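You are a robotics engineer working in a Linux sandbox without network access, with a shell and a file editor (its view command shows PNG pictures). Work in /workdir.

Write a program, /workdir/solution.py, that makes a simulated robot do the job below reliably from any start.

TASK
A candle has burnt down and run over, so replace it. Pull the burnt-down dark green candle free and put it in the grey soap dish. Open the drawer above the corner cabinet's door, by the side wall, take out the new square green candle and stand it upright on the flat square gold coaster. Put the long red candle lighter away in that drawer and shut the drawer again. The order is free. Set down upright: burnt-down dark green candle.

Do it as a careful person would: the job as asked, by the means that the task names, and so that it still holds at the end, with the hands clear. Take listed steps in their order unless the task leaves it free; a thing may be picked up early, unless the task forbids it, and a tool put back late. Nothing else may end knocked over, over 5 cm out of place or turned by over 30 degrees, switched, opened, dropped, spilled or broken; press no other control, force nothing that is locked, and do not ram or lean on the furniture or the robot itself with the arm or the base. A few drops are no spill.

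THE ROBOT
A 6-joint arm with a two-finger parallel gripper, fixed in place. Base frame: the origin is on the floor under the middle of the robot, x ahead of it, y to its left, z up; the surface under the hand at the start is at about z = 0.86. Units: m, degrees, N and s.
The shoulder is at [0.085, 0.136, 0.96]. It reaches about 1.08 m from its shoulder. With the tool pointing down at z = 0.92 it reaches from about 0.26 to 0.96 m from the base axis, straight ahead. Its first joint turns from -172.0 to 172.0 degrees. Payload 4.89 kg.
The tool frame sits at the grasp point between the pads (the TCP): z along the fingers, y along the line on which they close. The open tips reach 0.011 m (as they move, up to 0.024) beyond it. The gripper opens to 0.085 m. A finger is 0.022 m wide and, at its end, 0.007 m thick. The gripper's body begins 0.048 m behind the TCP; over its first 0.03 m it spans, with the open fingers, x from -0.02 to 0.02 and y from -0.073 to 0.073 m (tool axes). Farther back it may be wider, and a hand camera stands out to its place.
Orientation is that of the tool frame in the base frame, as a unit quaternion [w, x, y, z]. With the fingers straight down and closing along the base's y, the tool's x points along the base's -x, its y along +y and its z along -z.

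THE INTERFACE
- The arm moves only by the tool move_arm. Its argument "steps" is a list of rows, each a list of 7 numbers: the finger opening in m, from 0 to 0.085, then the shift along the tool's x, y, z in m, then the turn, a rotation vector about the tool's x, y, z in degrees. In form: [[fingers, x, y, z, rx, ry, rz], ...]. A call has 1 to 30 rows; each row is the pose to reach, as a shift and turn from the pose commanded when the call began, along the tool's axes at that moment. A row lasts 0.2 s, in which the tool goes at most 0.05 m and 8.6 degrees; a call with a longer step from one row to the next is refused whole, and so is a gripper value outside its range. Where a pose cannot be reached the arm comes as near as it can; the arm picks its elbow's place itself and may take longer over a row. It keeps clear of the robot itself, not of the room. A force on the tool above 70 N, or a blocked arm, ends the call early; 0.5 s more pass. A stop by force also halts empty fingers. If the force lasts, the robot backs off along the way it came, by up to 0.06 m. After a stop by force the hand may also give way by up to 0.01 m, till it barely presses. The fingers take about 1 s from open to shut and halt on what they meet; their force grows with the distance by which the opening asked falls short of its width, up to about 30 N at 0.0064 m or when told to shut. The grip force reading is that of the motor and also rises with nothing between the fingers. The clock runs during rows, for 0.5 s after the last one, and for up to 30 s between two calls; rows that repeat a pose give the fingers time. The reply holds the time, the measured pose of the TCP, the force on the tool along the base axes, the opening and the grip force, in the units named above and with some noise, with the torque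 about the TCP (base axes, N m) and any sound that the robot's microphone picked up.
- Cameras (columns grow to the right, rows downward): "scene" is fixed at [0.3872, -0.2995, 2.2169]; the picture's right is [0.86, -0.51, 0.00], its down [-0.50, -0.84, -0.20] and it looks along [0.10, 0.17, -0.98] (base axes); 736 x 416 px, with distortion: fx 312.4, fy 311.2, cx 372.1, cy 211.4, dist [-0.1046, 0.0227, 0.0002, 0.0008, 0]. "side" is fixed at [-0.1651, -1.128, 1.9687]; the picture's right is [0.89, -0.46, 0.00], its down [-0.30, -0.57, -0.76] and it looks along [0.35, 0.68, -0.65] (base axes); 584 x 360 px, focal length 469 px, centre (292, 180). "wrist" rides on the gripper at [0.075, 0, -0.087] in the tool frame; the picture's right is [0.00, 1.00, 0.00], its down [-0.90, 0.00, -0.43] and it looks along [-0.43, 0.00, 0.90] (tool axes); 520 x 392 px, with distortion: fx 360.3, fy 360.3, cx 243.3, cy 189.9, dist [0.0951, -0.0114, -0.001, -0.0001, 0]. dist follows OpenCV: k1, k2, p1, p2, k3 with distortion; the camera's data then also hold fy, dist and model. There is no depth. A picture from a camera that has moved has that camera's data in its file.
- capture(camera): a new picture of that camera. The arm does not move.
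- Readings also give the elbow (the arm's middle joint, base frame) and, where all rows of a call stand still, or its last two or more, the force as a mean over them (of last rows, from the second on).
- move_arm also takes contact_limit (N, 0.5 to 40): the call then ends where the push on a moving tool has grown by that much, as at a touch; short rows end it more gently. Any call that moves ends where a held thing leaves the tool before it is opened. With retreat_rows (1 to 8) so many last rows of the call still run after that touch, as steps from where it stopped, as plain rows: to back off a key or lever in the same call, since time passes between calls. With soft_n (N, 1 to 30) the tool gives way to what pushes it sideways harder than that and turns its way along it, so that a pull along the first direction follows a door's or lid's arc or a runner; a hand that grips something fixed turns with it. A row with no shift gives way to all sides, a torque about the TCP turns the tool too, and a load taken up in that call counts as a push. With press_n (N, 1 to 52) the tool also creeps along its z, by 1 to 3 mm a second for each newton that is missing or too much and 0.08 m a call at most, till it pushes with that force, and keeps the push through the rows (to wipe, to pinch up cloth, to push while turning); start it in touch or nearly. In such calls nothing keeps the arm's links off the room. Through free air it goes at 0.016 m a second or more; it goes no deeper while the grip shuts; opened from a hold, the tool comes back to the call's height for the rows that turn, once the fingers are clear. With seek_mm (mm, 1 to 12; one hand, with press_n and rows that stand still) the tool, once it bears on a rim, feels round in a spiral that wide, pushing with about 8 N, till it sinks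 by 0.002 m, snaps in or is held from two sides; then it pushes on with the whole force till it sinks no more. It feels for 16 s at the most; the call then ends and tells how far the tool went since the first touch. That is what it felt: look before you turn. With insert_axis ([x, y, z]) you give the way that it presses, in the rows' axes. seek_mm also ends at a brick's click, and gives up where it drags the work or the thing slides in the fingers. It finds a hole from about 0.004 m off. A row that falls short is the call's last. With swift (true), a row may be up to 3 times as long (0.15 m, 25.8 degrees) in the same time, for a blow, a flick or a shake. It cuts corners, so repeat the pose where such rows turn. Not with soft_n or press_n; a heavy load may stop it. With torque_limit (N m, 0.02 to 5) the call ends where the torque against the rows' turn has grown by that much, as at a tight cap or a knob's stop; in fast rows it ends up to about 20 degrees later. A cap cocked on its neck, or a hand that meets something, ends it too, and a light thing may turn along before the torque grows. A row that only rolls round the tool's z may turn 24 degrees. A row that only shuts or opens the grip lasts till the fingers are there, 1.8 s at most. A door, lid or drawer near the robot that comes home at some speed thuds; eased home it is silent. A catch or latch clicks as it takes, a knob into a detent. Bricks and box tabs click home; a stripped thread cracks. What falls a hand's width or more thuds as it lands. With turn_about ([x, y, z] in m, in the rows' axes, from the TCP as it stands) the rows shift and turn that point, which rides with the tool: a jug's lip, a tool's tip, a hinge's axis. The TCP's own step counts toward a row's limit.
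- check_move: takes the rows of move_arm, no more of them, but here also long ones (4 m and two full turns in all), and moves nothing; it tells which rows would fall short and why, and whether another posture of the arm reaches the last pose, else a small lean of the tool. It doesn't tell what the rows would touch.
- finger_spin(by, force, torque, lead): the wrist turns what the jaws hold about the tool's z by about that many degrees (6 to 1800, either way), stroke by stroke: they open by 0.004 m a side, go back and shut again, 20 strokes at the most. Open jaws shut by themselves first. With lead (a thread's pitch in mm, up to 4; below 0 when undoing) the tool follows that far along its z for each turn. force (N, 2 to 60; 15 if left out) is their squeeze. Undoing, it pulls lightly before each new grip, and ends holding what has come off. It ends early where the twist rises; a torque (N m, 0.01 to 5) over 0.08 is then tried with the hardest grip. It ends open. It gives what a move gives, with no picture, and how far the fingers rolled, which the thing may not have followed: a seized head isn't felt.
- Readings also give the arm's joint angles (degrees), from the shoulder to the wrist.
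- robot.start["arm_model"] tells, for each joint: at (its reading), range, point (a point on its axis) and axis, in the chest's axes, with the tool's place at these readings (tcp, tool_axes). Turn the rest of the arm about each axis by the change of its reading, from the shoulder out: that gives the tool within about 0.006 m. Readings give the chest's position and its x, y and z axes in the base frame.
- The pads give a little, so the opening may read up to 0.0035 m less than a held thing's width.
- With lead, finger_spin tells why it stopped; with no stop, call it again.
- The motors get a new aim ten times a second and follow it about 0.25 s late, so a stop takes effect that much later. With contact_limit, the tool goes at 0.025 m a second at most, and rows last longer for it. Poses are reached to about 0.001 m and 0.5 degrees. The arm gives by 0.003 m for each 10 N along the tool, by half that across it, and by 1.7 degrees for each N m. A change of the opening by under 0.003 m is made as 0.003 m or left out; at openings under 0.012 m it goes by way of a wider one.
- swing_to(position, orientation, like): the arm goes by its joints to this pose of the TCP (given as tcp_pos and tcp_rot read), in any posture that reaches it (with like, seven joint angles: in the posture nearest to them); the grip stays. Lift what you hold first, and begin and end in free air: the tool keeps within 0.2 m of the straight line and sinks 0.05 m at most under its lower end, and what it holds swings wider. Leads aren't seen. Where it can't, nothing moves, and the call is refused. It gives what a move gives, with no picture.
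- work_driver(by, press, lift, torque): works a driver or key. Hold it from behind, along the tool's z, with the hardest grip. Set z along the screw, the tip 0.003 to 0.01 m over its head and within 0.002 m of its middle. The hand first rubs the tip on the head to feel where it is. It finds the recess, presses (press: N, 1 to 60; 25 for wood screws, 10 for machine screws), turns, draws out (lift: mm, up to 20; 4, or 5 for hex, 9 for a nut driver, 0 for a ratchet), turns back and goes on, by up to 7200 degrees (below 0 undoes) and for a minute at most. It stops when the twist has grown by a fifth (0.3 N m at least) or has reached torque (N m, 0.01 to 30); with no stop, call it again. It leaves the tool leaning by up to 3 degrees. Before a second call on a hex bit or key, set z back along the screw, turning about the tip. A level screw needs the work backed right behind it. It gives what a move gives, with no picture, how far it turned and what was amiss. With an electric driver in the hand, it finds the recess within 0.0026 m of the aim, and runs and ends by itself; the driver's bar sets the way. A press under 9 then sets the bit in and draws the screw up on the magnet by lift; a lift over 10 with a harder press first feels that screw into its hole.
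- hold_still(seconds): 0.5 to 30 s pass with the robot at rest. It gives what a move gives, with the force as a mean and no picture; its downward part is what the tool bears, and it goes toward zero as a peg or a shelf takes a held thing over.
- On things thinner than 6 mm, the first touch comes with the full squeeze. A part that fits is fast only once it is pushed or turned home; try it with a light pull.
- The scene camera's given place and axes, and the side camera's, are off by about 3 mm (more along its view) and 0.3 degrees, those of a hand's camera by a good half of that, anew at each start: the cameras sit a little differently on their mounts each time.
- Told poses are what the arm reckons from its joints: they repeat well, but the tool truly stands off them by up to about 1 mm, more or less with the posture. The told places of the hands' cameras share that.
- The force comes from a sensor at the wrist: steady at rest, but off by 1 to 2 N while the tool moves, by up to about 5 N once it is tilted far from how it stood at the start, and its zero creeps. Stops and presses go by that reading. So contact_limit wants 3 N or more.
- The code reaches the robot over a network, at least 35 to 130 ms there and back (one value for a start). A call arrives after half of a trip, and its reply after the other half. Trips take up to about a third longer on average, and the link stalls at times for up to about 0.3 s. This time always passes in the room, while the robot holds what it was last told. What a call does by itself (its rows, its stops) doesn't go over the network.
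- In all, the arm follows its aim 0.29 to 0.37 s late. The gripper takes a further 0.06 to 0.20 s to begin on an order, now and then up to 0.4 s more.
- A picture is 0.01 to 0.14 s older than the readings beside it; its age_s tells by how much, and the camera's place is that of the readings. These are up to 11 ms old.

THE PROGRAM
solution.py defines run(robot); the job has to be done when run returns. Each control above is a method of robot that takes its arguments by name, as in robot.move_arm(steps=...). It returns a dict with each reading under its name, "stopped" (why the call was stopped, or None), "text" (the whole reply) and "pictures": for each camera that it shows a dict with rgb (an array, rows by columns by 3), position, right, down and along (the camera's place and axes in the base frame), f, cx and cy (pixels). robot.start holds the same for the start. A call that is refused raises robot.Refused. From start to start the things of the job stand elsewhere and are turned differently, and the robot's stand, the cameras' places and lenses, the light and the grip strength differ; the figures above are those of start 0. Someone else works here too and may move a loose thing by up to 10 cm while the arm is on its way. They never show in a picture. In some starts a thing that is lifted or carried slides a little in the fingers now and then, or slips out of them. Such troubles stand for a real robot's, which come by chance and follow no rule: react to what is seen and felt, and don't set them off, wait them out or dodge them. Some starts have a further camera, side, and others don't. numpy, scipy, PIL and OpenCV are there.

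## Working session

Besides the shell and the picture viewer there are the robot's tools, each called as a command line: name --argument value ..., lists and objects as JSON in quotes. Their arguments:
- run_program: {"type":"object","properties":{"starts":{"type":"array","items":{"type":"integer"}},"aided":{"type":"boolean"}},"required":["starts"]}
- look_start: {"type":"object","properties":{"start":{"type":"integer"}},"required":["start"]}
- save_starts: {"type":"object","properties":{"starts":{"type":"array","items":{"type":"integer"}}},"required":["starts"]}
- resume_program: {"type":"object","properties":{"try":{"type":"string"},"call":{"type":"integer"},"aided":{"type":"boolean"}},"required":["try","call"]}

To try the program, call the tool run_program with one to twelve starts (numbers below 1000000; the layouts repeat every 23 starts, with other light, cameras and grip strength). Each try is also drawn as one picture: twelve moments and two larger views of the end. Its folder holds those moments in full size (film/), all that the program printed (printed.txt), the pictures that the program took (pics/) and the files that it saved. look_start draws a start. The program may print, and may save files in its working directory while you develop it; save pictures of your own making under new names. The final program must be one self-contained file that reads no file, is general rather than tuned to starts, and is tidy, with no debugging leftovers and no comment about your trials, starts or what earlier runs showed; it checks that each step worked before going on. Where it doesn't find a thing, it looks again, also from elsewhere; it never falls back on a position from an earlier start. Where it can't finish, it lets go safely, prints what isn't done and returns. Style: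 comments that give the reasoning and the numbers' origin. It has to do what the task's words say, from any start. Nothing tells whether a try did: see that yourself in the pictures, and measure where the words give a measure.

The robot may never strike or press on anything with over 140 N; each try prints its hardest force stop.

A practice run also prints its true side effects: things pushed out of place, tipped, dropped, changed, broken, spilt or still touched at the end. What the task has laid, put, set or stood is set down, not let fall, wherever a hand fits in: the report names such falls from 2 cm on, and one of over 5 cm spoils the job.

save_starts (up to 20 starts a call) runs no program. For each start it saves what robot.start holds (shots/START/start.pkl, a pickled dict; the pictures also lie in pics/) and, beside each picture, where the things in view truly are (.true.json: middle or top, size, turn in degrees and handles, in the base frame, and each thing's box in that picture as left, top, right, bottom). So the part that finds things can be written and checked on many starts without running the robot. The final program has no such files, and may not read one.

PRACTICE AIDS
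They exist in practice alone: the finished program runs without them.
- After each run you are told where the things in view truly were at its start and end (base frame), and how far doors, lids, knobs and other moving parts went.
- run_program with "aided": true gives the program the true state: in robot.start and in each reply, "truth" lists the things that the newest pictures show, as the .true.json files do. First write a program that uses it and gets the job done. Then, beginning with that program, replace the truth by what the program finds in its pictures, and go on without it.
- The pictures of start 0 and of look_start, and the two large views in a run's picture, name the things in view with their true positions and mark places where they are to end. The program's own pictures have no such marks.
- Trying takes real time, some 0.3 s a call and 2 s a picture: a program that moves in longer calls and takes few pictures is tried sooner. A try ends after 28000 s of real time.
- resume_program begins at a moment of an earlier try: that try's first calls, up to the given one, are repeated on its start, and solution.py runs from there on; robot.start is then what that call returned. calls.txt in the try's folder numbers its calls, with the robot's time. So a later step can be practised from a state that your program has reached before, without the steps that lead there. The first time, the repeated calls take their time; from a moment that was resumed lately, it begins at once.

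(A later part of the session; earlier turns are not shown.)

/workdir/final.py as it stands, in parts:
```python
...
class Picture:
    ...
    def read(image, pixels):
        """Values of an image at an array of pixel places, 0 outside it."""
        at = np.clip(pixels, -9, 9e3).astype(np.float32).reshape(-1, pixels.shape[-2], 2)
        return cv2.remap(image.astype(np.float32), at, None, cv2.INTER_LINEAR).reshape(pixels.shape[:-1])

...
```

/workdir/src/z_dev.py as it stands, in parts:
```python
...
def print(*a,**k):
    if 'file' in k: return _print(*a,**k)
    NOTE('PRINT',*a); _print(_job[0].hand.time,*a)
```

View /workdir/v/end.png

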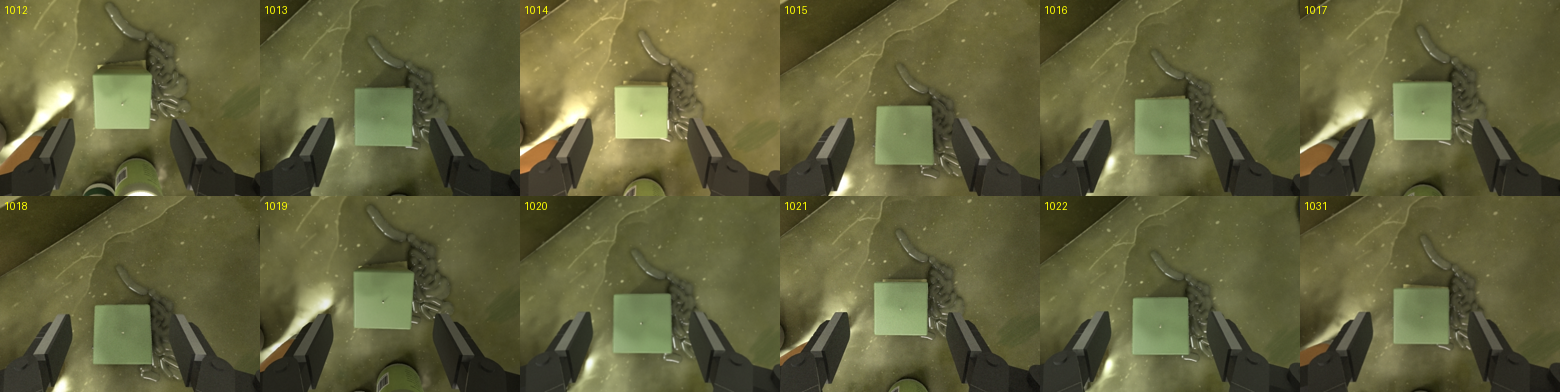

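View /workdir/v/s1012.png

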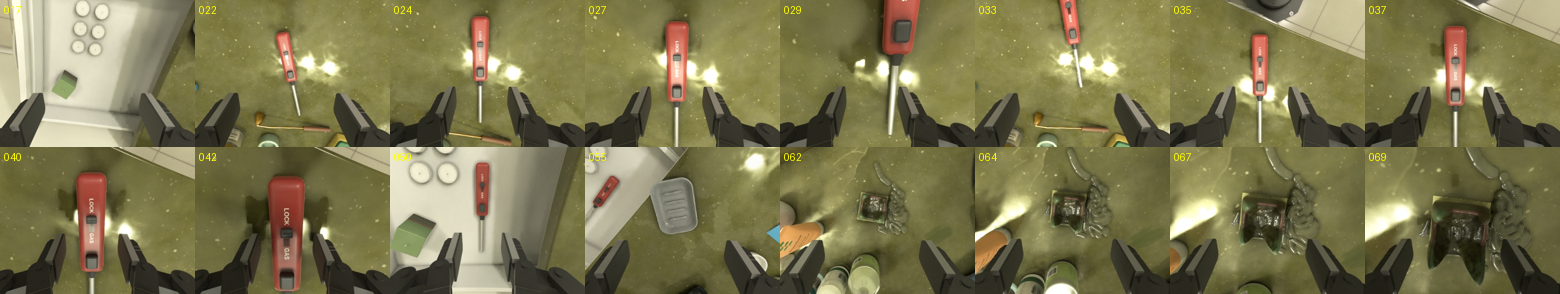

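View /workdir/v/s1017.png

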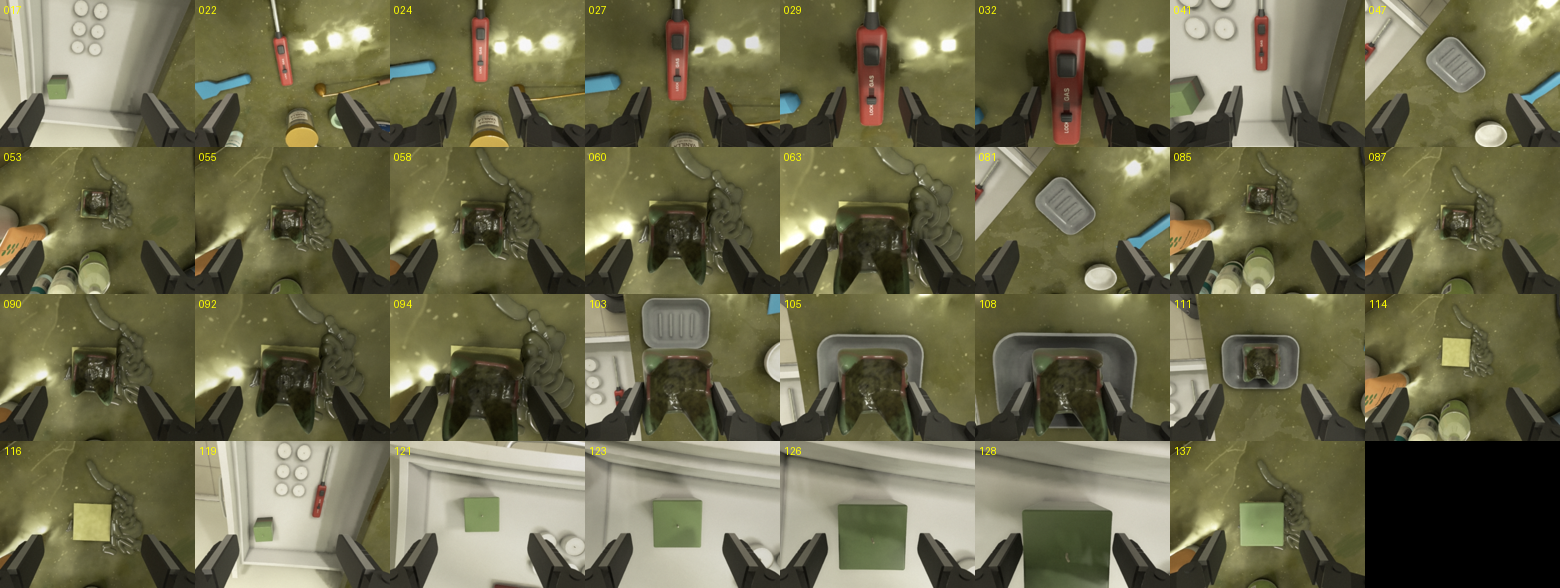

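```bash
cd /workdir && cmp solution.py final.py && echo "solution.py == final.py" && python3 -c "import ast,sys; t=ast.parse(open('solution.py').read()); print('parses; has run:', any(getattr(n,'name','')=='run' for n in t.body))" && wc -l solution.py && (grep -nE "\bopen\(|pickle|np\.load|imread|imwrite|truth" solution.py || echo "no file access, no truth")
```

```text
solution.py == final.py
parses; has run: True
1177 solution.py
no file access, no truth
```

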